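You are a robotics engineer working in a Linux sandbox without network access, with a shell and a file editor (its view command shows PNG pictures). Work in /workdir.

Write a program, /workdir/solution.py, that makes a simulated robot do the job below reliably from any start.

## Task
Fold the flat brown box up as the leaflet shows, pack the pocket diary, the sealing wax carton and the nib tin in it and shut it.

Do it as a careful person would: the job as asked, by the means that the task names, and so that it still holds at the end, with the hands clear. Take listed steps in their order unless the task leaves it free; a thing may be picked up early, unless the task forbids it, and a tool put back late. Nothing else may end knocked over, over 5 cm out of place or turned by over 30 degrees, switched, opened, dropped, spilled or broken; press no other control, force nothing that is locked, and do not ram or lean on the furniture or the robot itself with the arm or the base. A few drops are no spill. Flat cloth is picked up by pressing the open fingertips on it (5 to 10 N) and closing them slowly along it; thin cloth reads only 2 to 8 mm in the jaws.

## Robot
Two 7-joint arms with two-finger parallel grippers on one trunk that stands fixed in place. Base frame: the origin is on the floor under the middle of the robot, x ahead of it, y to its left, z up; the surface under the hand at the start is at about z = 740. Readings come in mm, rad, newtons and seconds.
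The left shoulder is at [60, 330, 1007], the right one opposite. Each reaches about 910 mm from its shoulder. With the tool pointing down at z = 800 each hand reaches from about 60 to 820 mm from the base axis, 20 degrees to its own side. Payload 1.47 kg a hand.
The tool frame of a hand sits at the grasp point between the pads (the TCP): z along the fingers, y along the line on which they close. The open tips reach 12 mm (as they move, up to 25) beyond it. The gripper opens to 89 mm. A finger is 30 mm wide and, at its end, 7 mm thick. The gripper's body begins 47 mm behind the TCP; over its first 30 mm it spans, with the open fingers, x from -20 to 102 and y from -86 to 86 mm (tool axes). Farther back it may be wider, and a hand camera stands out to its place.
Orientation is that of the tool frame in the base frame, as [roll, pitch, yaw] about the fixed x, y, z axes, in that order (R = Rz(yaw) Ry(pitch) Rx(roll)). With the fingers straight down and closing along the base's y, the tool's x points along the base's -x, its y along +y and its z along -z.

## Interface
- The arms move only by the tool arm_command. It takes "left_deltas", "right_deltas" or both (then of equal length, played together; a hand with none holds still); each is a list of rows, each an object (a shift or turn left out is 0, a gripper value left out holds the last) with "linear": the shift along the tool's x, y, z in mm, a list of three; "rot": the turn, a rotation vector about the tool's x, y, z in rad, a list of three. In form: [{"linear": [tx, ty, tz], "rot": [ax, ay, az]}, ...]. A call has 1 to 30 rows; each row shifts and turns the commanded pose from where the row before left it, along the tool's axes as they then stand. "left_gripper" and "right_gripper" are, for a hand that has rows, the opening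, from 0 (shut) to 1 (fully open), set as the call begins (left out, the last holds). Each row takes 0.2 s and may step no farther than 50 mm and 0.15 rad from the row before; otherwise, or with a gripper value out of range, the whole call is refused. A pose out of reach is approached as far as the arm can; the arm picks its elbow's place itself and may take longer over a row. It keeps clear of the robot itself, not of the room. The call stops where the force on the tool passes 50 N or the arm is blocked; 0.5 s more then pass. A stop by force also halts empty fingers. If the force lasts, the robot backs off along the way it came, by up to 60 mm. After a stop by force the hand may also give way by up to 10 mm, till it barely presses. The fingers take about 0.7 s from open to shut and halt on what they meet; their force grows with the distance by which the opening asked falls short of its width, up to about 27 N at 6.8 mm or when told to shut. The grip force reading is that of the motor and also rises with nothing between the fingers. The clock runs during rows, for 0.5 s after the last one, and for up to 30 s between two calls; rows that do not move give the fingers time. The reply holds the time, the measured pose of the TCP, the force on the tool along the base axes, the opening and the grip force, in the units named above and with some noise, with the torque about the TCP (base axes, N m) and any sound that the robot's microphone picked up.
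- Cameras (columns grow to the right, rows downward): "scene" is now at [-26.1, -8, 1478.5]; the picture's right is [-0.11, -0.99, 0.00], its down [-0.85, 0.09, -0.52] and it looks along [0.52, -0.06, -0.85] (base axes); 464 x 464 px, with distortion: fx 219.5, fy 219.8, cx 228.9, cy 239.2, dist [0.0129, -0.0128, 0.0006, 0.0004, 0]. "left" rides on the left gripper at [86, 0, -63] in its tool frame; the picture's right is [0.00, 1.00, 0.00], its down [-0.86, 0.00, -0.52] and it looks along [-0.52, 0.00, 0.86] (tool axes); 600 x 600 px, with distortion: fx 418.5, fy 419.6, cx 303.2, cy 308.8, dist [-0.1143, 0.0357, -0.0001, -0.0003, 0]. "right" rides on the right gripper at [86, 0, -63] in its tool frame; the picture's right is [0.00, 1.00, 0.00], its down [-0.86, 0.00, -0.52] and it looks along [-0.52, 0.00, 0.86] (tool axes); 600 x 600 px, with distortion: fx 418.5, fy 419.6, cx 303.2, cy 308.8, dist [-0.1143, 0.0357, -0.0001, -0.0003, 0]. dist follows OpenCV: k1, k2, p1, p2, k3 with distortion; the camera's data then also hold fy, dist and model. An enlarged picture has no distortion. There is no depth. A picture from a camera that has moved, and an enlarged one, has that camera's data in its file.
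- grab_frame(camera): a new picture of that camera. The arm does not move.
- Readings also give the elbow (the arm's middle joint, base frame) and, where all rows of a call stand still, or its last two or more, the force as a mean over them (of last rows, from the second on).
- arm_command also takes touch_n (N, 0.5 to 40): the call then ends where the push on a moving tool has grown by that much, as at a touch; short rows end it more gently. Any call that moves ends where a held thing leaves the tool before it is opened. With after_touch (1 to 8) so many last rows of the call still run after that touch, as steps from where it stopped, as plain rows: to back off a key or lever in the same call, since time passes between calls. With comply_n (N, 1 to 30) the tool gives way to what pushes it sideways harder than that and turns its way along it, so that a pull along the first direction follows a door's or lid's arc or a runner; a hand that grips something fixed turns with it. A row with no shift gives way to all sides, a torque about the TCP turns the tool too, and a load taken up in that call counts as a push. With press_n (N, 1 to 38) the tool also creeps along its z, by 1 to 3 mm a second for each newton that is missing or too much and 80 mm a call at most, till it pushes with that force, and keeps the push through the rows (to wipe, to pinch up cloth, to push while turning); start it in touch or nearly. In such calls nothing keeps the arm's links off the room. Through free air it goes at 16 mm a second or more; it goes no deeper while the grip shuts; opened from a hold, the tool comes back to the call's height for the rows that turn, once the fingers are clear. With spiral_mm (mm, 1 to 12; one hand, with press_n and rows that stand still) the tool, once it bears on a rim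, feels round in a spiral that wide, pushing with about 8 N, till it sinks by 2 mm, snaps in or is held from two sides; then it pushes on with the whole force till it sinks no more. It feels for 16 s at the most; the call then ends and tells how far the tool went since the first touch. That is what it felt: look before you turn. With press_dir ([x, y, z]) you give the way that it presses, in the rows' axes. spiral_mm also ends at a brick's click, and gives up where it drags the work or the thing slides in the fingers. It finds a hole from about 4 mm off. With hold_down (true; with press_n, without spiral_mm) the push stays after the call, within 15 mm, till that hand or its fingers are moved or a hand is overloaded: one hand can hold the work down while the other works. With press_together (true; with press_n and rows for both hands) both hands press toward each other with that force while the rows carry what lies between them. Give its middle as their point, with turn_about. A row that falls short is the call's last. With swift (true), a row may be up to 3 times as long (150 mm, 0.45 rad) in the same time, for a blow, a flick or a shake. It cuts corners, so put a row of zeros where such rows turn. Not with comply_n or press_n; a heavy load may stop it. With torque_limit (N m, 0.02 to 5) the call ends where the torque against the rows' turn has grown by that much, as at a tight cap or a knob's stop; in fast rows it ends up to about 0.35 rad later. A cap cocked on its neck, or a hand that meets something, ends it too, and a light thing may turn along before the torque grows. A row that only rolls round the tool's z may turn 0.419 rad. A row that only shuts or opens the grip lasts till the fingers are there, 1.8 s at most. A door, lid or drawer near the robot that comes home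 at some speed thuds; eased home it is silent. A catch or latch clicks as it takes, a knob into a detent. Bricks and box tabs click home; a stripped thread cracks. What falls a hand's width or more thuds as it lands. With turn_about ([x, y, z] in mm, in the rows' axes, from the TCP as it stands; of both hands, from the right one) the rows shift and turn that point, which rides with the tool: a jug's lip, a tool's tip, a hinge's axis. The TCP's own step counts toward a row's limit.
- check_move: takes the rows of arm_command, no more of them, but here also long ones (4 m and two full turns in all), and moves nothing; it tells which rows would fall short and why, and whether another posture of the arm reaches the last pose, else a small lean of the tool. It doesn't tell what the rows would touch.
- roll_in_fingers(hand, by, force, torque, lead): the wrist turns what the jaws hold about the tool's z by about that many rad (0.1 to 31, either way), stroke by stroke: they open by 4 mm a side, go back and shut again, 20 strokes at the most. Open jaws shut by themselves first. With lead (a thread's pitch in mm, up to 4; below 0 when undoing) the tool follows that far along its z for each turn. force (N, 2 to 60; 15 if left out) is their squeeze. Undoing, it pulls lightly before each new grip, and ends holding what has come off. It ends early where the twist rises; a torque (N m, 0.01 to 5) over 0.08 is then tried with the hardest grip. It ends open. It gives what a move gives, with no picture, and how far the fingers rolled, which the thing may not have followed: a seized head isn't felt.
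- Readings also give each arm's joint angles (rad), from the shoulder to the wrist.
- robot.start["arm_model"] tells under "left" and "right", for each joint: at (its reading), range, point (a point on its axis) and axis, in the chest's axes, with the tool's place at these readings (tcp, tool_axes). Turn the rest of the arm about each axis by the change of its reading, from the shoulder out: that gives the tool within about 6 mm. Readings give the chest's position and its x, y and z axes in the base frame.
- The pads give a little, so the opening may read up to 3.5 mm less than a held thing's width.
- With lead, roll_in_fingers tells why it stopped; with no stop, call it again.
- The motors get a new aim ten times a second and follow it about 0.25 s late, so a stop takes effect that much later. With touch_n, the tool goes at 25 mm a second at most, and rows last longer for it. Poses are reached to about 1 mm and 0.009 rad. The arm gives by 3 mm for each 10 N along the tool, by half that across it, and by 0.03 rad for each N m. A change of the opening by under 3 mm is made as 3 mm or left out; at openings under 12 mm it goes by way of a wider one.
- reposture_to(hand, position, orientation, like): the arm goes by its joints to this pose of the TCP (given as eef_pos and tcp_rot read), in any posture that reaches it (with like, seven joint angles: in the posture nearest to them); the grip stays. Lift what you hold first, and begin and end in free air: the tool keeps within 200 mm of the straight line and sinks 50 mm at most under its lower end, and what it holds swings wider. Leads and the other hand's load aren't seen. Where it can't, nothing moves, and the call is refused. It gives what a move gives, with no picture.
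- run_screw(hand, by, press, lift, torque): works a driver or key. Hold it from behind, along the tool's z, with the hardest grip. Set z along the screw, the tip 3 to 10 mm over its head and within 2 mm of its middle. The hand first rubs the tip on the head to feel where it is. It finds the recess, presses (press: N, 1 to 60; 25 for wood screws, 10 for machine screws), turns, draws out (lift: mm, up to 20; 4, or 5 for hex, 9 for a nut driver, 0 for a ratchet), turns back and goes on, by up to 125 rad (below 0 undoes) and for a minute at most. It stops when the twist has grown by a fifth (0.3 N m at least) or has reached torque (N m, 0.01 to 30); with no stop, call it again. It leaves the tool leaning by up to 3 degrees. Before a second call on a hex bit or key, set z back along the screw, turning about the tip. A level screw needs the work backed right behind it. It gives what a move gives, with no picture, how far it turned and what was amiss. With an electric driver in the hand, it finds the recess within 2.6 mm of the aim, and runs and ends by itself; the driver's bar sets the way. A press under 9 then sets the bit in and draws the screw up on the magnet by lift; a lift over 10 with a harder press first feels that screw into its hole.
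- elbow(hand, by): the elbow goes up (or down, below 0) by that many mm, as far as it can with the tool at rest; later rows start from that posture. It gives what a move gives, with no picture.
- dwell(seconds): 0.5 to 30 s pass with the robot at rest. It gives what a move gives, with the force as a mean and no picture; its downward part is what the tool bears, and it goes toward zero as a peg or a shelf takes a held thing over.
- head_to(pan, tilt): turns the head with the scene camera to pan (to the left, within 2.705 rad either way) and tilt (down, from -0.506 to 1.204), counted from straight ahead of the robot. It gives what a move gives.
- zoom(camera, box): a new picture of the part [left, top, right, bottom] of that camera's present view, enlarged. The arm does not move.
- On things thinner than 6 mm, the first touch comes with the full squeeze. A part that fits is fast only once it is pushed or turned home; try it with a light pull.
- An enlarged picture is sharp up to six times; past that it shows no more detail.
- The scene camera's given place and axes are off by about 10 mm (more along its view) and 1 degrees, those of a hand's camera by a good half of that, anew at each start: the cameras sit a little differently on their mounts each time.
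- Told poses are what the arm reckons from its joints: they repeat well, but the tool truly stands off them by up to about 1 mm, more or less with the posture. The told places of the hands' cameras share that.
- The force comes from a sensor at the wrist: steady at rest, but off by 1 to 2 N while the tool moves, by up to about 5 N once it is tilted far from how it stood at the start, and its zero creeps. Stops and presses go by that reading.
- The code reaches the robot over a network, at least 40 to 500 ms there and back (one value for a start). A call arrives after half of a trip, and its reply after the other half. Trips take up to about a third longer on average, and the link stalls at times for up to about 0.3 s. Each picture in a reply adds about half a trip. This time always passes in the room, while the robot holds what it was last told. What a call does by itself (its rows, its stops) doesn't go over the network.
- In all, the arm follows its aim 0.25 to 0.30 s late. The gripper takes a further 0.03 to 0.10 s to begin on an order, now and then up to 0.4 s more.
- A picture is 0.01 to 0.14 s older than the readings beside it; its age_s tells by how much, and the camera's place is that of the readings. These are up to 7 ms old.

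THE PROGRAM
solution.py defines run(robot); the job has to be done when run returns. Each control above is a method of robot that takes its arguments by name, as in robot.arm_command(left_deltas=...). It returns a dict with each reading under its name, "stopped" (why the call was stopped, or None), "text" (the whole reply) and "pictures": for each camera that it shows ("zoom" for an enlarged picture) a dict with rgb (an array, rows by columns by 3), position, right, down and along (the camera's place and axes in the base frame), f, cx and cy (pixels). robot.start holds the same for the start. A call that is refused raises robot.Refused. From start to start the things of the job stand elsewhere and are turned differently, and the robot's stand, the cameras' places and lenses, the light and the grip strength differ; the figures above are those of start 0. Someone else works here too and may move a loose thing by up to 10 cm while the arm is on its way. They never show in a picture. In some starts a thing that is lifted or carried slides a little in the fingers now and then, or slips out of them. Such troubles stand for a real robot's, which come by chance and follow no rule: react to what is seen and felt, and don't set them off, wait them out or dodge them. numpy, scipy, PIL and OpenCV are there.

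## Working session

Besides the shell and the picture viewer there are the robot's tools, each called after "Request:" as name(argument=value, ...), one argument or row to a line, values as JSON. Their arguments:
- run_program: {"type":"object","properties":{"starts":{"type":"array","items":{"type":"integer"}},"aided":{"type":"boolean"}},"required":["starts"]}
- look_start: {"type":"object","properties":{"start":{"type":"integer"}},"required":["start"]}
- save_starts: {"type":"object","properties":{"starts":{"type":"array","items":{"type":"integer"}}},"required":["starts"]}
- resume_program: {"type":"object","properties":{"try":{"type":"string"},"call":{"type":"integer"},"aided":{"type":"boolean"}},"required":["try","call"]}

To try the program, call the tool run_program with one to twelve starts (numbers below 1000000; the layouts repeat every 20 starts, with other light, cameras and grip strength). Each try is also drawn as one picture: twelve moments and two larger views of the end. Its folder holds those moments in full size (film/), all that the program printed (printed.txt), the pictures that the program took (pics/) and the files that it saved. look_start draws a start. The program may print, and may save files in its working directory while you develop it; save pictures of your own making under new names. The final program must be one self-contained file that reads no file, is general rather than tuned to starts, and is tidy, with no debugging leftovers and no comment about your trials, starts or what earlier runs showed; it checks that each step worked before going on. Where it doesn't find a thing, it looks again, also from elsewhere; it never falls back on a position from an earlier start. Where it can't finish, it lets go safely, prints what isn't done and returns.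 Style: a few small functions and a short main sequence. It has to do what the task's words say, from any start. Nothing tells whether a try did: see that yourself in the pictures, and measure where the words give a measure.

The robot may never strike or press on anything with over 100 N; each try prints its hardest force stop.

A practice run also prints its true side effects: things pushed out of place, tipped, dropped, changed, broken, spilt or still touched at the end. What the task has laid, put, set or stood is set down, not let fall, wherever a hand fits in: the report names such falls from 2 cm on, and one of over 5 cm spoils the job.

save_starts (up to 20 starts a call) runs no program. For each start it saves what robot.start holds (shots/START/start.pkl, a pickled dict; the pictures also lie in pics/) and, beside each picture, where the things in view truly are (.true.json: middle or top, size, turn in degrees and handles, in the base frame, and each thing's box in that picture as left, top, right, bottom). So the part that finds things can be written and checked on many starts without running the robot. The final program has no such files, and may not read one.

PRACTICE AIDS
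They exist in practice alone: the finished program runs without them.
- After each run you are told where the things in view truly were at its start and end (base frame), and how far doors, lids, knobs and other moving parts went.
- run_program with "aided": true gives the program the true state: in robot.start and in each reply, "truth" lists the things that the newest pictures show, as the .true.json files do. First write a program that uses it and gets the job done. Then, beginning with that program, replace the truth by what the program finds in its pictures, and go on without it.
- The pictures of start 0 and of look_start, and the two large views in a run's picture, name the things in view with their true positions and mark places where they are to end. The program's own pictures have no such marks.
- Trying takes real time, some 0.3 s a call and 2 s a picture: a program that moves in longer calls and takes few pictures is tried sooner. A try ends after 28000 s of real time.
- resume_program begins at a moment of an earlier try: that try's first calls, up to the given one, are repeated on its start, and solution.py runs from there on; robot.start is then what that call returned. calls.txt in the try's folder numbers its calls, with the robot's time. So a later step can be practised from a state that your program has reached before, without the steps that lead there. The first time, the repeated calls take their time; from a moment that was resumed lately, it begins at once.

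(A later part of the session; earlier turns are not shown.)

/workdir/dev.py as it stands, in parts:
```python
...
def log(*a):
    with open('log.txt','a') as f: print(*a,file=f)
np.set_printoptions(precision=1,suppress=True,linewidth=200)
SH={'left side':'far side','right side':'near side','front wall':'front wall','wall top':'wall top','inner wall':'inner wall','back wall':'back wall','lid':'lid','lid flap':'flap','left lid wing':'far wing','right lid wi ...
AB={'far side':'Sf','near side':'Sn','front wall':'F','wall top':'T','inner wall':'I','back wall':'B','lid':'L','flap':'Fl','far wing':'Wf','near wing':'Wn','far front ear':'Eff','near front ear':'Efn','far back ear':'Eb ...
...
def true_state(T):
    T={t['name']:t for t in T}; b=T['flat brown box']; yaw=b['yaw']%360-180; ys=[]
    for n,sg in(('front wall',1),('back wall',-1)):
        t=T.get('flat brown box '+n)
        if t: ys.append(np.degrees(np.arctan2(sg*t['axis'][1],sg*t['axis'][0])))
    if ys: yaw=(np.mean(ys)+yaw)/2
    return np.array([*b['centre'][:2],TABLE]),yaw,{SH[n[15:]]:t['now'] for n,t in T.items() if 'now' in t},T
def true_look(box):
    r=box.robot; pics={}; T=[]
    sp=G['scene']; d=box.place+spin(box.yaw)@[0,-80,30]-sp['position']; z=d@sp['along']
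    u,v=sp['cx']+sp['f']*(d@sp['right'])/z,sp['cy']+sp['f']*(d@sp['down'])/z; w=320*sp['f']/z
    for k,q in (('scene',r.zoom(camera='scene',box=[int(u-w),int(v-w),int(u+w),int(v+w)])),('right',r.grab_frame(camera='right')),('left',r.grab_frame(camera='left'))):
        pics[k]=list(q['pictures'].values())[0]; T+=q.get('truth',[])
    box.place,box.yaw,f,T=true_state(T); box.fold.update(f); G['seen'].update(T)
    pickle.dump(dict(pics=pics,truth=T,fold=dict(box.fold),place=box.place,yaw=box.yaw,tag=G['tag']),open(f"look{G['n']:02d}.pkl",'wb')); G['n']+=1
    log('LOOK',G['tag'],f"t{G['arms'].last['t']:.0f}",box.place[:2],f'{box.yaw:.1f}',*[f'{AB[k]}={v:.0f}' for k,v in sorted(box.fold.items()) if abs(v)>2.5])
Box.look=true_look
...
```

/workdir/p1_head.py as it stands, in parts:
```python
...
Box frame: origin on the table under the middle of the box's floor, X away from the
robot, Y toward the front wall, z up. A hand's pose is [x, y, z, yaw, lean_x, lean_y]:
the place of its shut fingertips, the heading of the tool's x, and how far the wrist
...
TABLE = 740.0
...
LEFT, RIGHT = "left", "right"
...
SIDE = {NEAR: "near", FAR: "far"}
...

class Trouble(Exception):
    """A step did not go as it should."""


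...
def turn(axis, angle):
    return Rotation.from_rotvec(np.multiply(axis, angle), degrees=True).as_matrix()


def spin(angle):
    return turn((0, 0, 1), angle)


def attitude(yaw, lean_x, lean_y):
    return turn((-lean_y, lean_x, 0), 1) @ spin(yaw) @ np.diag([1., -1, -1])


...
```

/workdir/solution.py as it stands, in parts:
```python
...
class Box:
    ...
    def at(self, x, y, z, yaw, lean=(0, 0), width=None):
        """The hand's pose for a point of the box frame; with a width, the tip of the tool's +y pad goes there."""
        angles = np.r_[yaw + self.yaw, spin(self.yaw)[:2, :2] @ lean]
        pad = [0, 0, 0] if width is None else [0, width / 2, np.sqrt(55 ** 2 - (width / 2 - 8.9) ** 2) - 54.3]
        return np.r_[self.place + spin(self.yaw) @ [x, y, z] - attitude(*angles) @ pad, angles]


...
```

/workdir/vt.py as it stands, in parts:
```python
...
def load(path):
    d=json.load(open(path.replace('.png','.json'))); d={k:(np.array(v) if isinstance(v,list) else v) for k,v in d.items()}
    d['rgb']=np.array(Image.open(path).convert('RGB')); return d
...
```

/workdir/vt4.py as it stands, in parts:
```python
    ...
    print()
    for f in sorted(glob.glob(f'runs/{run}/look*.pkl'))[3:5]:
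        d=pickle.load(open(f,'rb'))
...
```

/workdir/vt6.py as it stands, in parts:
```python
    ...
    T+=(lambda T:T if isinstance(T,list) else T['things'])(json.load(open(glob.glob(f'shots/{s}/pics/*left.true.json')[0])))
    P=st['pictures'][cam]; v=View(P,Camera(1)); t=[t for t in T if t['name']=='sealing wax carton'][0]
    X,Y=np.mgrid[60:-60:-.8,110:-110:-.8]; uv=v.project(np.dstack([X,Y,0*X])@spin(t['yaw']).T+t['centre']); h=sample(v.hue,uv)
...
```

View /workdir/pics/a.png

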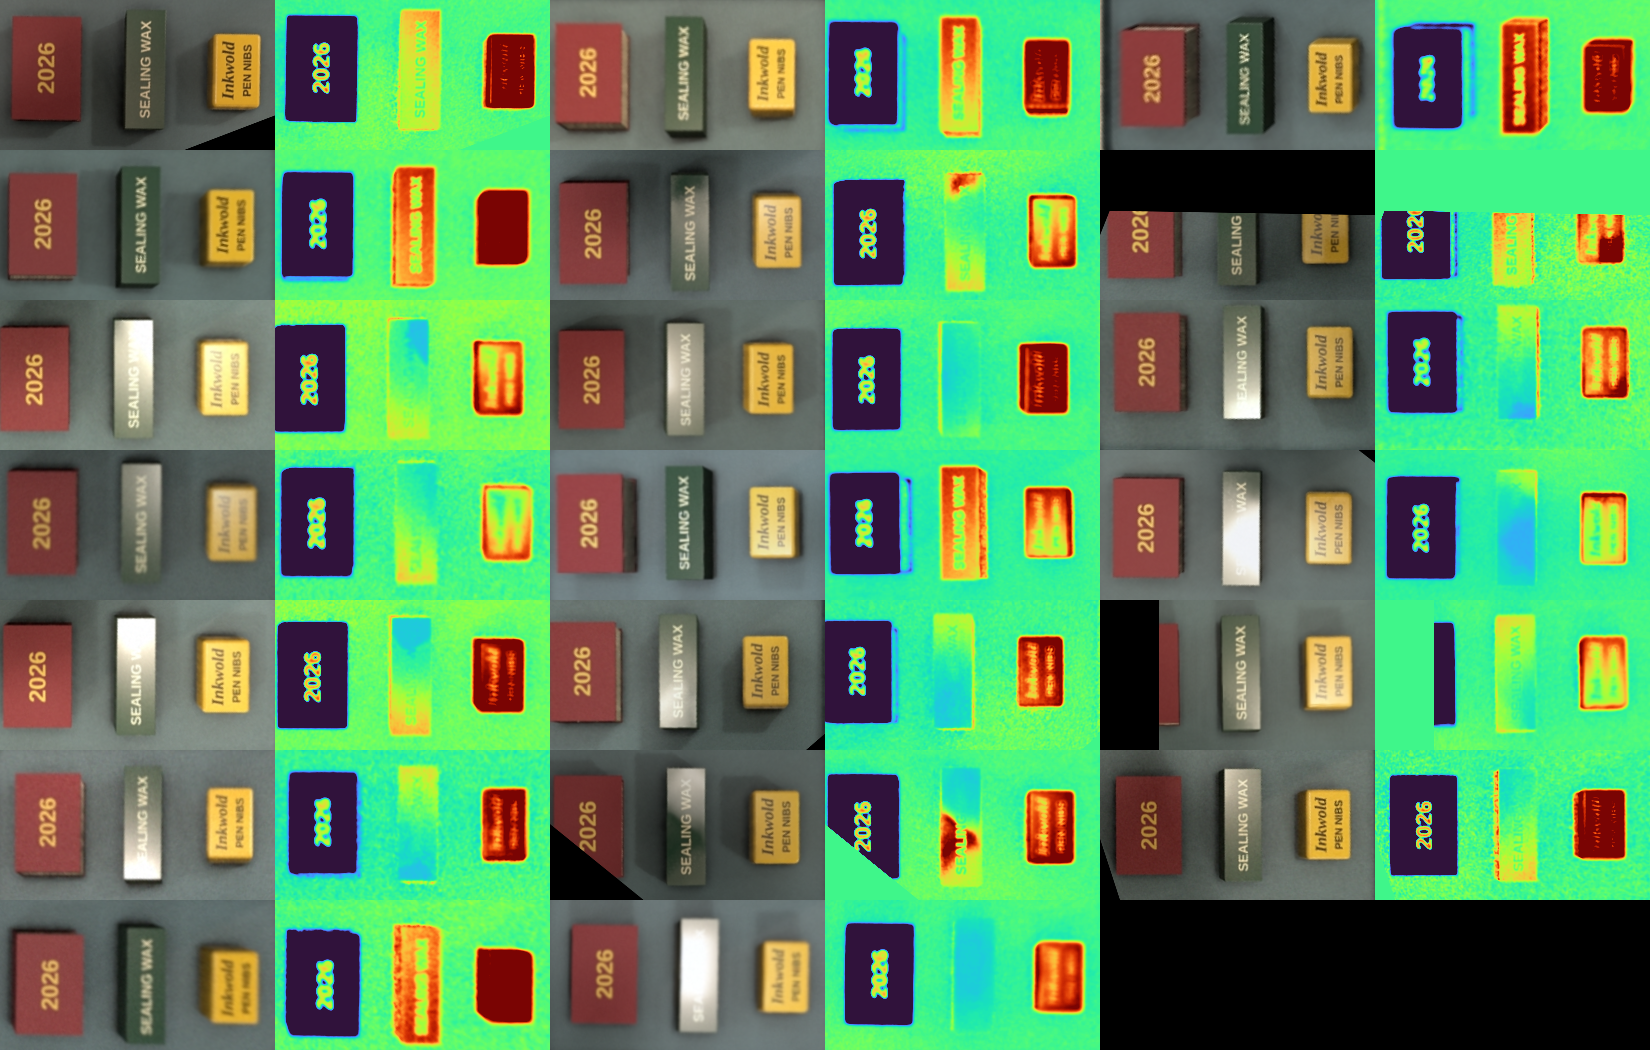

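```bash
cd /workdir && cat > p3_eyes.py <<'E'
# ---------------------------------------------------------------- the box's shape

def mirrored(*half):
    return [*half, *[(-x, y) for x, y in half[::-1]]]


def pair(name, parent, way, crease, *outline):
    return {f"{SIDE[s]} {name}": (parent.format(SIDE[s]), (s * way[0], way[1]), crease, [(s * x, y) for x, y in outline])
            for s in SIDE}


# name: (the panel it hangs on, the way it lies from its crease, that crease's place, its outline in the flat blank)
PANELS = {
    "front wall": ("floor", (0, 1), 96.5, mirrored((93.5, 95), (93.5, 141))),
    "wall top": ("front wall", (0, 1), 139.5, mirrored((90, 139.5), (90, 146.5))),
    "inner wall": ("wall top", (0, 1), 146.5,
                   mirrored((89.5, 146.5), (86.5, 189.5), (70, 189.5), (68, 192.5), (35, 192.5), (33, 189.5))),
    "back wall": ("floor", (0, -1), 96.5, mirrored((92.5, -95), (92.5, -141.5))),
    "lid": ("back wall", (0, -1), 140, mirrored((88, -140), (88, -324.5))),
    "flap": ("lid", (0, -1), 323, mirrored((82, -323), (71, -358))),
    **pair("wing", "lid", (1, 0), 87, (87, -144), (100, -151), (113, -166), (122.5, -183), (122.5, -303), (87, -318)),
    **pair("side", "floor", (1, 0), 91.5, (90, -94), (135.5, -94), (135.5, 94), (90, 94)),
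    **pair("front ear", "{} side", (0, 1), 93.3, (96, 93), (133.5, 93), (133.5, 133), (124, 151), (96, 151)),
    **pair("back ear", "{} side", (0, -1), 93.3, (96, -93), (133.5, -93), (133.5, -123), (123.5, -143.5), (96, -143.5)),
}


def dotted(outline):
    """Dots along an outline, on the card's lower face and on its upper one."""
    dots = [dot for a, b in zip(outline, np.roll(outline, -1, 0))
            for dot in np.linspace(a, b, int(np.hypot(*(b - a)) / 5) + 1, endpoint=False)]
    return np.array([[(*dot, z) for z in (0, 3)] for dot in dots])


RIMS = [dotted(mirrored((91.5, -96.5), (91.5, 96.5))), *[dotted(panel[3]) for panel in PANELS.values()]]


def shape(state):
    """The panels' rims in the base frame, for a state: x, y, yaw and the angle of each crease."""
    frames = {"floor": (spin(state[2]), np.array([*state[:2], TABLE]))}
    for (name, (parent, (x, y), crease, _)), angle in zip(PANELS.items(), state[3:]):
        axes, origin = frames[parent]
        hinge, bend = np.array([x * crease, y * crease, 1.5]), turn((y, -x, 0), angle)
        frames[name] = axes @ bend, origin + axes @ (hinge - bend @ hinge)
    return [rim @ axes.T + origin for rim, (axes, origin) in zip(RIMS, frames.values())]


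# ---------------------------------------------------------------- pictures

def sample(image, pixels):
    return cv2.remap(image, np.float32(pixels), None, cv2.INTER_LINEAR)


def level(z, cell, x=(100, 900), y=(-800, 700)):
    """A grid of points on a level plane."""
    x, y = np.mgrid[x[0]:x[1]:cell, y[0]:y[1]:cell]
    return np.dstack([x, y, np.full(x.shape, z)])


def blobs(mask, grid):
    """The middle, length, width and heading of each patch of a mask that lies on a grid."""
    for rim in cv2.findContours(np.uint8(mask), cv2.RETR_EXTERNAL, cv2.CHAIN_APPROX_SIMPLE)[0]:
        middle, size, heading = cv2.minAreaRect(np.float32(grid[rim[:, 0, 1], rim[:, 0, 0], :2]))
        yield np.array(middle), max(size), min(size), heading + 90 * (size[1] > size[0])


class Camera:
    """How a camera truly sits (a shift and a tilt, with how large they may be), and the table's colour in it."""

    def __init__(self, slack):
        self.mount, self.slack, self.table = np.zeros(6), np.repeat([slack, slack / 10], 3), None


class View:
    """A picture without its distortion. `hue` holds log(R/G) and log(G/B) less the table's;
    `card` is 1 on card, -1 on the table and 0 on anything else."""

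    def __init__(self, picture, camera):
        self.camera, self.position = camera, np.array(picture["position"])
        self.axes = np.array([picture["right"], picture["down"], picture["along"]])
        self.focal = np.array([picture["f"], picture.get("fy", picture["f"])])
        self.centre = np.array([picture["cx"], picture["cy"]])
        self.grain = 1.15 * (self.position[2] - TABLE) / picture["f"]
        lens = np.c_[np.diag([*self.focal, 0])[:, :2], [*self.centre, 1]]
        rgb = cv2.undistort(np.float32(picture["rgb"]), lens, np.array(picture.get("dist", np.zeros(5)), float))
        red, self.light, blue = np.moveaxis(cv2.GaussianBlur(rgb, (0, 0), 0.7) + 4, 2, 0)
        hue = np.log(np.dstack([red / self.light, self.light / blue]))
        if camera.table is None:
            pixels = self.project(level(TABLE, 5, (300, 700), (-400, 300)))
            light = sample(self.light * (red < 250), pixels)
            camera.table = np.median(sample(hue, pixels)[light > np.percentile(light, 85)], axis=0)
        self.hue = hue - camera.table
        warmth, tint = self.hue.sum(2), self.hue[..., 0] - self.hue[..., 1]
        other = (warmth < -0.1) | (warmth > 0.85) | (abs(tint) > 0.3) | (self.light < 60) & (warmth < 0.25)
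        other = cv2.morphologyEx(np.uint8(other & (red < 255)), cv2.MORPH_OPEN, np.ones((3, 3)))
        self.card = np.clip((warmth - 0.19) / 0.1, -1, 1) * (1 - other)

    def project(self, points):
        local = (points - self.position) @ (turn(self.camera.mount[3:], 1) @ self.axes).T + self.camera.mount[:3]
        return local[..., :2] / np.maximum(local[..., 2:], 20) * self.focal + self.centre

    def cover(self, rims):
        mask = np.zeros(self.card.shape, np.float32)
        for rim in rims:
            for face in np.int32(16 * self.project(rim)).swapaxes(0, 1):
                cv2.fillPoly(mask, [face], 1, shift=4)
        return mask

    def edges(self, rims, reach):
        """Pairs the outer edge of the rims with that of the card: the dots, their normals and where they belong."""
        dots = [self.project(rim) for rim in rims]
        along = np.vstack([np.roll(d[:, 0], -1, 0) - np.roll(d[:, 0], 1, 0) for d in dots]).repeat(2, 0)
        normal = along[:, ::-1] * [1, -1] / (np.hypot(*along.T)[:, None] + 1e-9)
        dots = np.vstack(dots).reshape(-1, 2)
        outward = sample(self.cover(rims), dots[:, None] + normal[:, None] * [[-2], [2]]) @ [1, -1]
        normal *= np.sign(outward)[:, None]
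        index = np.arange(len(dots))
        outer = (abs(outward) > 0.8) & (((dots - dots[index ^ 1]) * normal).sum(1) > 0)
        steps = np.arange(-reach - 4, reach + 4.1, 0.25)
        total = sample(self.card, dots[:, None] + normal[:, None] * steps[:, None]).cumsum(1)
        best = total[:, 16:-16].argmax(1) + 16
        found = outer & (total[index, best] - np.maximum(total[index, best - 16], total[index, best + 16]) > 8)
        return found, normal[found], (dots + normal * (steps[best, None] + 0.125))[found]

    def spot(self, name):
        """The middle and heading of a thing, if a patch of its colour and size shows."""
        length, width, height, _, colour = THINGS[name]
        grid = level(TABLE + height, 1)
        mask = np.uint8(colour(*np.moveaxis(sample(self.hue, self.project(grid)), 2, 0)))
        mask = cv2.morphologyEx(cv2.medianBlur(mask, 3), cv2.MORPH_CLOSE, np.ones((7, 7)))
        fits = [(abs(long - length - 4) + abs(wide - width - 4), (*middle, heading))
                for middle, long, wide, heading in blobs(mask, grid)
                if -12 < long - length < 22 and -8 < wide - width < 20]
        return np.array(min(fits)[1]) if fits else None


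# ---------------------------------------------------------------- fitting the shape to pictures

def overlap(views, state):
    """Square millimetres of card, less those of table, that the shape covers."""
    rims = shape(state)
    return sum(np.vdot(view.card, view.cover(rims)) * view.grain ** 2 for view in views)


def agrees(views, state):
    rims = shape(state)
    return overlap(views, state) > 0.85 * sum(np.vdot(abs(v.card), v.cover(rims)) * v.grain ** 2 for v in views) > 15000


def climb(views, state):
    """Shifts and turns the shape onto the card."""
    best = overlap(views, state)
    for step in (32, 16, 8, 4):
        moves = [sign * step * np.eye(len(state))[k] / (1, 1, 3)[k] for k in range(3) for sign in (1, -1)]
        while max(scores := [overlap(views, state + move) for move in moves]) > best:
            state, best = state + moves[np.argmax(scores)], max(scores)
    return state


def scan(views, state, creases):
    """Tries each of the creases through its range, with a slight liking for the angle it is thought to have."""
    for k in [k for k, name in enumerate(PANELS, 3) if name in creases]:
        tries = [np.r_[state[:k], angle, state[k + 1:]] for angle in (state[k], *range(0, 101, 5))]
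        state = max(tries, key=lambda other: overlap(views, other) - 5 * abs(other[k] - state[k]))
    return state


def refine(views, state, creases=(), cameras=()):
    """Fits the box's place, these creases and these cameras' mounts to the card's edges."""
    guess = np.concatenate([state, np.zeros(6 * len(cameras))])
    slack = np.concatenate([[30, 30, 10], [6 * (name in creases) for name in PANELS], *[c.slack for c in cameras]])

    def apply(change):
        values = guess.copy()
        values[slack > 0] += change * slack[slack > 0]
        for camera, mount in zip(cameras, values[len(state):].reshape(-1, 6)):
            camera.mount = mount
        return values[:len(state)]

    def misfit(change, pairs):
        dots = np.vstack(shape(apply(change))).reshape(-1, 3)
        gaps = [((view.project(dots[found]) - goal) * normal).sum(1) * view.grain
                for view, (found, normal, goal) in zip(views, pairs)]
        return np.r_[np.arcsinh(np.concatenate(gaps) / 0.8) / 3, change]

    change = np.zeros(np.count_nonzero(slack))
    for reach in (20, 20, 8, 4) if cameras else (10, 6, 3):
        pairs = [view.edges(shape(apply(change)), reach) for view in views]
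        change = least_squares(misfit, change, args=(pairs,), max_nfev=8).x
    return apply(change)


class Box:
    """Where the box is and how far each of its creases is folded, as the cameras see it."""

    def __init__(self, robot):
        self.robot, self.wide = robot, None
        self.cameras = {"scene": Camera(10), RIGHT: Camera(6), LEFT: Camera(6)}
        self.state = np.zeros(3 + len(PANELS))

    def fold(self, name):
        return self.state[3 + list(PANELS).index(name)]

    def at(self, x, y, z, yaw=0, lean=(0, 0), width=None):
        """The hand's pose for a point of the box frame; with a width, the tip of the tool's +y pad goes there."""
        axes = spin(self.state[2])
        angles = np.r_[yaw + self.state[2], axes[:2, :2] @ lean]
        pad = [0, 0, 0] if width is None else [0, width / 2, np.sqrt(55 ** 2 - (width / 2 - 8.9) ** 2) - 54.3]
        return np.r_[[*self.state[:2], TABLE] + axes @ [x, y, z] - attitude(*angles) @ pad, angles]

    def grab(self, camera):
        return View(self.robot.grab_frame(camera=camera)["pictures"][camera], self.cameras[camera])

    def enlarge(self, point):
        """The scene camera's view of the table about a point."""
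        half, size = 300 / self.wide.grain, np.array(self.wide.card.shape[::-1])
        middle = np.clip(self.wide.project(np.array([*point[:2], TABLE + 30])), half, size - half)
        reply = self.robot.zoom(camera="scene", box=[int(edge) for edge in (*middle - half, *middle + half)])
        return View(reply["pictures"]["zoom"], self.cameras["scene"])

    def views(self):
        return [self.enlarge(self.at(0, -80, 0)), self.grab(RIGHT), self.grab(LEFT)]

    def locate(self):
        """Searches the whole table for the box, turning the head if need be."""
        grid = level(TABLE, 5)
        for pan in (-0.1, -0.45, 0.3):
            self.robot.head_to(pan=pan, tilt=1.0)
            self.wide = self.grab("scene")
            mask = cv2.morphologyEx(np.uint8(sample(self.wide.card, self.wide.project(grid)) > 0.7),
                                    cv2.MORPH_OPEN, np.ones((9, 9)))
            starts = [np.r_[middle + spin(yaw)[:2, :2] @ [0, 70], yaw, self.state[3:]]
                      for middle, long, wide, heading in blobs(mask, grid) if long > 150 and wide > 120
                      for yaw in (np.array([heading - 90, heading + 90]) + 180) % 360 - 180]
            fits = [fit for fit in (climb([self.wide], start) for start in starts) if agrees([self.wide], fit)]
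            if fits:
                self.state = max(fits, key=lambda fit: overlap([self.wide], fit))
                return
        raise Trouble("the box is not to be seen")

    def look(self, folds=()):
        """Measures the box anew, with the creases that should by now have the given angles."""
        self.state[3:] = [dict(folds).get(name, self.fold(name)) for name in PANELS]
        for again in (False, True):
            if again:
                self.locate()
            views = self.views()
            self.state = climb(views, scan(views, climb(views, self.state), folds))
            self.state = refine(views, self.state, [*folds, *["back wall"] * bool(self.fold("back wall") > 5)])
            if agrees(views, self.state):
                return
        raise Trouble("the box does not look as it should")

    def check_unmoved(self):
        views = self.views()
        now = climb(views, self.state)
        if max(abs(now - self.state) * np.r_[1, 1, 2, 0 * now[3:]]) > 7 and \
                overlap(views, now) > overlap(views, self.state) + 1500:
            raise Trouble("the box has been moved")

    def work_place(self):
        """The place nearest to the arms' best reach where the table has room for the blank and the fingers."""
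        grid, view = level(TABLE, 5), self.wide
        pixels = view.project(grid)
        light, warmth = sample(view.light, pixels), sample(view.hue.sum(2), pixels)
        blank = cv2.dilate(sample(view.cover(shape(self.state)), pixels), np.ones((5, 5))) > 0.5
        taken = ~blank & ((light < 0.62 * np.percentile(light, 85)) | (abs(warmth) > 0.3))
        x, y = abs(np.mgrid[-250:251:5, -250:251:5][0]), np.mgrid[-250:251:5, -250:251:5][1]
        room = (x <= 160) & (abs(y) <= 160) | (x <= 100) & (y <= 205) | (x <= 25) & (y <= 225)
        cost = 10 * cv2.filter2D(np.float32(taken), -1, np.float32(room)) + np.hypot(*(grid[..., :2] - BEST_REACH).T).T
        return grid[np.unravel_index(cost.argmin(), cost.shape)][:2]

E
python3 - <<'E'
s=open('/workdir/p1_head.py').read()
s=s.replace('''

class Trouble''','''BEST_REACH = (400, -150)

# name: (length, width, the height at which its colour shows, its place in the box, its test on a view's hue)
THINGS = {
    "pocket diary": (78, 52, 19, (-32, -46), lambda red, yellow: red - yellow > 0.45),
    "sealing wax carton": (90, 30, 12, (-28, 48), lambda red, yellow: (yellow - red > 0.2) & (red < -0.1)),
    "nib tin": (56, 36, 12, (44, -2), lambda red, yellow: (yellow - red > 0.3) & (red > -0.05)),
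}


class Trouble''',1)
s=s.replace("0.55]}\nBEST","0.55]}\nBEST")
open('/workdir/p1_head.py','w').write(s)
E
sed -n 17,36p p1_head.py
cat > vt1.py <<'E'
import pickle,sys,time,glob,json
exec(open('p1_head.py').read()); exec(open('p3_eyes.py').read())
np.set_printoptions(precision=1,suppress=True,linewidth=200)
from PIL import Image
AB={'far side':'Sf','near side':'Sn','front wall':'F','wall top':'T','inner wall':'I','back wall':'B','lid':'L','flap':'Fl','far wing':'Wf','near wing':'Wn','far front ear':'Eff','near front ear':'Efn','far back ear':'Ebf','near back ear':'Ebn'}
BA={v:k for k,v in AB.items()}
class Fake:
    def __init__(s): s.d=None; s.wide=None; s.w=False
    def head_to(s,**k): pass
    def grab_frame(s,camera): return {'pictures':{camera:s.wide if camera=='scene' else s.d['pics'][camera]}}
    def zoom(s,camera,box): return {'pictures':{'zoom':s.d['pics']['scene']}}
def draw(views,st,name):
    ims=[]
    for v in views:
        im=np.uint8(np.dstack([127+127*v.card]*3))
        for r in shape(st): cv2.polylines(im,[np.int32(v.project(r.mean(1))*16)],True,(255,0,0),1,shift=4)
        ims.append(cv2.resize(im,(600,600)))
    Image.fromarray(np.hstack(ims)).save(name)
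def calib(run):
    L=[pickle.load(open(f'runs/{run}/look{i:02d}.pkl','rb')) for i in range(3)]
    r=Fake(); r.wide=pickle.load(open(f'runs/{run}/scene.pkl','rb'))['pic']; r.d=L[0]
    b=Box(r); t=time.time(); b.locate(); tr=np.r_[L[0]['place'][:2],L[0]['yaw']]; e0=b.state[:3]-tr
    views=b.views(); b.state=refine(views,climb(views,b.state),(),list(b.cameras.values())); e1=b.state[:3]-tr; goal=b.work_place()
    views+=[View(l['pics']['right'],b.cameras['right']) for l in L[1:]]
    b.state=refine(views,b.state,(),list(b.cameras.values()))
    print(run,e0,e1,b.state[:3]-tr,'goal',goal,*[(c.table*100).round() for c in b.cameras.values()],round(time.time()-t,1))
    return b,views,L
E
cat > vt3.py <<'E'
from vt1 import *
EXP={'0:crease_side':dict(Sn=16),'1:crease_side':dict(Sf=16),'2:fold_side':dict(Sn=82),'3:fold_side':dict(Sf=82),'4:fold_ears':dict(Efn=79,Eff=79),'5:fold_ears':dict(Ebn=79,Ebf=79),
'6:crease_front':dict(F=18),'7:roll_front':dict(F=89,T=88,I=91,Sn=89,Sf=89,Efn=90,Eff=90),'7:roll_front:in':dict(Sf=89),'8:crease_back':dict(B=18),'9:raise_back':dict(B=34,L=4),'10:crease_lid':dict(Wn=42,Wf=42,Fl=60),
'11:fold_wings':dict(Wn=93,Wf=93,B=29,L=0),'15:shut_lid':dict(B=88,L=92,Fl=87,Ebn=90,Ebf=90),'15:shut_lid:in':dict(B=90,L=72,Ebn=90,Ebf=90)}
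for run in sys.argv[1:]:
    b,views,L=calib(run)
    for f in sorted(glob.glob(f'runs/{run}/look*.pkl'))[3:]:
        d=b.robot.d=pickle.load(open(f,'rb')); t=time.time()
        e={BA[k]:v for k,v in EXP.get(d['tag'],{}).items()}
        try: b.look(e)
        except Trouble as x: print(x)
        st=b.state; vis=set(d['truth'])
        nm=lambda k:'flat brown box '+k.replace('far','left').replace('near','right').replace('wing','lid wing').replace('flap','lid flap')
        print(f[-6:-4],d['tag'][:14].ljust(14),st[:3]-[*d['place'][:2],d['yaw']],*[f"{AB[k]}={v:.0f}"+(f"/{d['fold'][k]:.0f}" if nm(k) in vis else '') for k,v in zip(PANELS,st[3:]) if k in e],'%.1fs'%(time.time()-t))
        draw(b.views(),st,f'/tmp/v_{run}_{f[-6:-4]}.png')
E
python3 vt3.py 040_start0 040_start2 040_start6 2>&1 | cut -c1-200
```

```text
NEAR, FAR = -1, 1
SIDE = {NEAR: "near", FAR: "far"}
ALONG = {LEFT: 360, RIGHT: 0}   # yaws at which the jaws close along the box's Y
ACROSS = {LEFT: 270, RIGHT: 90}  # and along its X
PARK = {LEFT: np.array([540., 60, 1020, 360, 0, 0]), RIGHT: np.array([560., -260, 1030, 0, 0, 0])}
ELBOW_OUT = {LEFT: [-0.44, 0.6, 1.35, 1.47, -0.59, 1.53, 0.89], RIGHT: [-1.09, 0.56, 1.6, 1.66, -0.56, 1.51, 0.55]}
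BEST_REACH = (400, -150)

# name: (length, width, the height at which its colour shows, its place in the box, its test on a view's hue)
THINGS = {
    "pocket diary": (78, 52, 19, (-32, -46), lambda red, yellow: red - yellow > 0.45),
    "sealing wax carton": (90, 30, 12, (-28, 48), lambda red, yellow: (yellow - red > 0.2) & (red < -0.1)),
    "nib tin": (56, 36, 12, (44, -2), lambda red, yellow: (yellow - red > 0.3) & (red > -0.05)),
}


class Trouble(Exception):
    """A step did not go as it should."""


Traceback (most recent call last):
  File "/workdir/vt3.py", line 6, in <module>
    b,views,L=calib(run)
              ~~~~~^^^^^
  File "/workdir/vt1.py", line 22, in calib
    b=Box(r); t=time.time(); b.locate(); tr=np.r_[L[0]['place'][:2],L[0]['yaw']]; e0=b.state[:3]-tr
                             ~~~~~~~~^^
  File "<string>", line 235, in locate
  File "<string>", line 235, in <genexpr>
  File "<string>", line 152, in climb
  File "<string>", line 142, in overlap
  File "<string>", line 142, in <genexpr>
  File "<string>", line 106, in cover
cv2.error: OpenCV(4.12.0) /io/opencv/modules/imgproc/src/drawing.cpp:2426: error: (-215:Assertion failed) p.checkVector(2, CV_32S) > 0 in function 'fillPoly'
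```

```bash
cd /workdir && sed -i 's/cv2.fillPoly(mask, \[face\], 1, shift=4)/cv2.fillPoly(mask, [face.copy()], 1, shift=4)/' p3_eyes.py && python3 vt3.py 040_start0 040_start2 040_start6 2>&1 | cut -c1-200
```

```text
040_start0 [ 11.7 -13.9  -0.2] [-1.  -2.1 -0.2] [ 1.1  1.3 -0.2] goal [ 400. -170.] [11. 22.] [14. 24.] [15. 23.] 1.1
03 slide          [ 0.7  1.8 -0.3] 0.3s
04 0:crease_side  [ 0.6  2.4 -0.2] Sn=16 0.3s
05 1:crease_side  [0.8 2.5 0. ] Sf=15/16 0.3s
06 2:fold_side    [ 1.1  2.2 -0.2] Sn=78 0.3s
07 3:fold_side    [0.6 1.6 0.2] Sf=81/80 0.3s
08 4:fold_ears    [ 1.4  1.8 -0.2] Efn=77 Eff=79/80 0.3s
09 5:fold_ears    [ 0.6  2.4 -0.2] Ebn=79 Ebf=78/78 0.3s
10 6:crease_front [1.3 2.5 0.2] F=18/18 0.3s
11 7:roll_front:i [ 0.6  2.4 -0.3] Sf=90/89 0.3s
12 7:roll_front   [0.7 1.9 0.1] F=87/89 T=87/90 I=91/89 Sn=90 Sf=90/90 Efn=90 Eff=90/90 0.6s
13 8:crease_back  [0.9 2.4 0.1] B=18/19 0.3s
14 9:raise_back   [0.4 2.4 0. ] B=33/33 L=4/5 0.3s
15 10:crease_lid  [ 0.2  2.3 -0.2] Fl=56/60 Wn=41 Wf=41/42 0.4s
16 11:fold_wings  [0.6 2.  0.1] B=26 L=3/2 Wn=95 Wf=94/94 0.5s
17 12:pack        [ 0.8  2.  -0. ] 0.2s
18 13:pack        [ 0.9  1.9 -0. ] 0.3s
19 14:pack        [ 0.9  1.9 -0. ] 0.3s
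20 15:shut_lid:in [-0.3  3.5  0.1] B=89/91 L=73/72 Ebn=90/90 Ebf=90/90 0.6s
21 15:shut_lid    [ 0.3  2.7 -0.2] B=89/90 L=89/91 Fl=87/89 Ebn=90 Ebf=90/90 0.6s
040_start2 [14.6 18.2 -0.1] [ 0.6 -1.6  0.3] [-0.8 -1.2  0.7] goal [ 515. -150.] [11. 20.] [11. 21.] [10. 21.] 1.2
03 slide          [-1.8 -1.8  0.8] 0.4s
04 slide          [-1.  -1.4  0.6] 0.3s
05 0:crease_side  [-1.9 -1.4  0.8] Sn=16 0.3s
06 1:crease_side  [-1.7 -1.2  0.6] Sf=15/16 0.3s
07 2:fold_side    [-2.2 -1.8  0.4] Sn=84/83 0.3s
08 3:fold_side    [-0.8 -1.2  0.2] Sf=86/85 0.3s
09 4:fold_ears    [ 0.3 -1.9  0.2] Efn=69/82 Eff=75/78 0.4s
10 5:fold_ears    [-0.4 -1.7  0.2] Ebn=81/81 Ebf=82/80 0.4s
11 6:crease_front [-1.7 -1.2  0.6] F=18/19 0.3s
12 7:roll_front:i [-1.4 -1.4  0.9] Sf=89/89 0.3s
13 7:roll_front   [-1.  -1.3  0.7] F=85/89 T=101/90 I=90/89 Sn=90/89 Sf=91/90 Efn=90/90 Eff=90/90 0.6s
14 8:crease_back  [-1.2 -1.2  0.6] B=14/16 0.3s
15 9:raise_back   [-1.  -1.6  0.7] B=35/35 L=2/1 0.3s
16 10:crease_lid  [-1.5 -1.9  0.5] Fl=58/60 Wn=42/42 Wf=40/41 0.4s
17 11:fold_wings  [-1.9 -1.8  0.6] B=25/27 L=2/0 Wn=94/95 Wf=85/92 0.4s
18 12:pack        [-1.7 -1.6  0.6] 0.2s
19 13:pack        [-1.6 -0.9  0.6] 0.2s
20 14:pack        [-1.6 -0.8  0.6] 0.2s
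21 15:shut_lid:in [-0.7 -1.   0.5] B=91/90 L=72/72 Ebn=90/90 Ebf=90/90 0.5s
22 15:shut_lid    [-1.2 -1.1  0.8] B=87/87 L=90/93 Fl=87/86 Ebn=90/89 Ebf=90/89 0.5s
040_start6 [-4.5  7.9  0.9] [-2.6  4.6 -0.1] [-1.6  0.6 -0.2] goal [ 400. -150.] [ 8. 24.] [13. 28.] [ 9. 25.] 1.1
03 slide          [-1.5  0.8  0.2] 0.3s
04 0:crease_side  [-1.   0.1 -0. ] Sn=16 0.3s
05 1:crease_side  [-1.5  0.9  0. ] Sf=14/16 0.3s
06 2:fold_side    [-0.9  0.5  0.3] Sn=79 0.3s
07 3:fold_side    [-1.2  0.1  0.2] Sf=81/80 0.3s
08 4:fold_ears    [-1.1  0.5  0.1] Efn=72/78 Eff=78/79 0.3s
09 5:fold_ears    [-1.1  0.2  0.1] Ebn=79/83 Ebf=79/79 0.3s
10 6:crease_front [-1.7  1.   0. ] F=1/-0 0.3s
11 7:roll_front:i [-1.6  0.9  0.1] Sf=91/90 0.3s
12 7:roll_front:i [-0.8  0.2  0.1] Sf=91/90 0.3s
```

```bash
cd /workdir && cat > vt7.py <<'E'
from vt1 import *
ims=[]
for s in range(20):
    st=pickle.load(open(f'shots/{s}/start.pkl','rb')); T=[]
    for f in glob.glob(f'shots/{s}/pics/*.true.json'): t=json.load(open(f)); T+=t if isinstance(t,list) else t['things']
    T={t['name']:t for t in T}; tb=T['flat brown box']
    r=Fake(); r.wide=st['pictures']['scene']; b=Box(r)
    try: b.locate()
    except Trouble as e: print(s,e); continue
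    e0=b.state[:3]-[*tb['centre'][:2],tb['yaw']%360-180]
    views=[b.wide,*[View(st['pictures'][k],b.cameras[k]) for k in('left','right')]]
    b.state=refine(views,b.state,(),list(b.cameras.values())); g=b.work_place()
    print(s,e0,b.state[:3]-[*tb['centre'][:2],tb['yaw']%360-180],b.state[:3],'goal',g,(b.cameras['scene'].table*100).round())
    grid=level(TABLE,4,(150,800),(-650,450)); im=sample(st['pictures']['scene']['rgb'],b.wide.project(grid)).copy()
    for rim in shape(np.r_[g,np.zeros(15)]): cv2.polylines(im,[np.int32((rim[:,0,1::-1]-[-650,150])*4)],True,(255,0,0),1,shift=4)
    ims.append(im[::-1,::-1])
Image.fromarray(cv2.resize(np.vstack([np.hstack(ims[i:i+4]) for i in range(0,len(ims)//4*4,4)]),None,fx=1.4,fy=1.4)).save('pics/a.png')
for run in ('040_start0','040_start2','040_start13'):
    b,views,L=calib(run)
    for f in sorted(glob.glob(f'runs/{run}/look*.pkl'))[-6:-2:3]:
        d=b.robot.d=pickle.load(open(f,'rb'))
        for n in THINGS:
            t=d['truth'].get(n); tr=np.r_[t['centre'][:2],t['yaw']] if t else np.zeros(3); o=[]
            for v in b.views():
                p=v.spot(n); o.append(None if p is None else np.r_[(p-tr)[:2],((p-tr)[2]+90)%180-90])
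            print('  ',d['tag'],n,*o)
E
python3 vt7.py
```

```text
0 [ 12.6 -11.4   0.5] [ 5.6  6.1 -0.3] [ 414.6 -188.9   -7.3] goal [ 400. -155.] [11. 22.]
1 [ 23.1 -28.5  -0.4] [  0.3 -15.6  -1.3] [ 455.3 -184.6    4.7] goal [ 410. -150.] [ 8. 23.]
2 [12.7 17.5  1.3] [ 6.7 -2.5  0.5] [ 602.7 -214.5  -31.5] goal [ 515. -150.] [11. 20.]
3 the box is not to be seen
4 [ 1.  23.6 -1. ] [ 8.2  2.7 -0.2] [ 454.2 -181.3  -13.2] goal [ 400. -150.] [19. 26.]
5 the box is not to be seen
6 [-4.5  9.3 -0.1] [ 5.5 -5.4 -0.1] [432.5 -96.4  -8.1] goal [ 400. -150.] [ 8. 24.]
7 [-4.7  2.2 -0.8] [ 3.6 -0.4 -0.4] [ 436.6 -216.4   -3.4] goal [ 385. -180.] [ 7. 22.]
8 [17.2  2.4  0.1] [ 9.  -4.3 -0.3] [ 443.  -205.3   -4.3] goal [ 400. -150.] [12. 19.]
9 [ 24.8 -17.6   0.4] [ 6.8 -5.9  0.7] [ 418.8 -197.9    5.7] goal [ 400. -150.] [ 8. 21.]
10 [ 3.6 30.4 -0.7] [15.  18.2  0.3] [538.  -89.8 -10.7] goal [ 475. -150.] [ 7. 19.]
11 [ -5.4 -17.5   0.6] [-0.9 -2.3 -0.2] [ 409.1 -164.3    9.8] goal [ 400. -150.] [10. 22.]
12 [ 17.3 -19.6  -0.6] [ 0.2 -1.4 -0.2] [509.2 -95.4  19.8] goal [ 460. -150.] [ 7. 22.]
13 [150.  920.5 -72. ] [149.6 912.  -73.4] [578.6 695.  -87.4] goal [ 435. -780.] [11. 24.]
14 the box is not to be seen
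15 [-1.7 -8.9 -0.1] [ 5.2 -5.1 -0.8] [ 509.2 -266.1   -4.8] goal [ 410. -165.] [12. 25.]
16 [13.5  0.8 -0.2] [7.7 1.3 0.5] [ 420.7 -132.7  -23.5] goal [ 400. -150.] [ 7. 23.]
17 the box is not to be seen
18 the box is not to be seen
19 [19.1  3.2 -1.2] [ 9.3 -4.7 -0.7] [ 429.3 -130.7   -3.7] goal [ 400. -150.] [13. 24.]
040_start0 [ 11.7 -13.9  -0.2] [-1.  -2.1 -0.2] [ 1.1  1.3 -0.2] goal [ 400. -170.] [11. 22.] [14. 24.] [15. 23.] 1.2
   11:fold_wings pocket diary None None [ 4.7  6.7 -0.8]
   11:fold_wings sealing wax carton None None [-0.2  7.8 -0.4]
   11:fold_wings nib tin None None [-0.2  4.9 -0.4]
   14:pack pocket diary [1.5 3.4 0. ] [-0.5  3.2 -0.1] [2.9 5.7 0. ]
   14:pack sealing wax carton [2.6 2.  0.1] [-1.5  4.7  0. ] [-1.1 -0.7 -0. ]
   14:pack nib tin [ 4.  -0.5  1. ] [-0.4  2.3 -1.4] [0. 0. 1.]
040_start2 [14.6 18.2 -0.1] [ 0.6 -1.6  0.3] [-0.8 -1.2  0.7] goal [ 515. -150.] [11. 20.] [11. 21.] [10. 21.] 1.2
   11:fold_wings pocket diary None None [-3.9  0.6  0.5]
   11:fold_wings sealing wax carton None None [-2.8  0.8 -0.1]
   11:fold_wings nib tin None None [-2.4  0.7 -0.6]
   14:pack pocket diary [-1.  0.  0.] [-1.8 -0.6  0.8] None
   14:pack sealing wax carton [ 0.5 -0.5 -0.5] [-3.3  1.9  0.2] [-2.6  1.8 -0.2]
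   14:pack nib tin None [-2.1  0.7  0.4] [-5.  12.  13.4]
040_start13 [318.5 932.5 -66.7] [318.5 932.5 -66.7] [318.5 932.5 -66.7] goal [ 150. -780.] [11. 24.] [ 9. 22.] [ 8. 22.] 0.7
   11:fold_wings pocket diary None None [-6.  -6.2 -0.4]
   11:fold_wings sealing wax carton None None [-5.9 -6.2 -0.2]
   11:fold_wings nib tin None None [-5.2 -6.3  0.4]
   14:pack pocket diary [-2.8 -8.5  1.1] [-0. -1.  0.] None
   14:pack sealing wax carton [ -3.9 -11.8   1.2] [-1.  0.  0.] [-5.5 -6.5  0. ]
   14:pack nib tin [ -3.  -10.5   0. ] [-1.5 -2.   0. ] None
```

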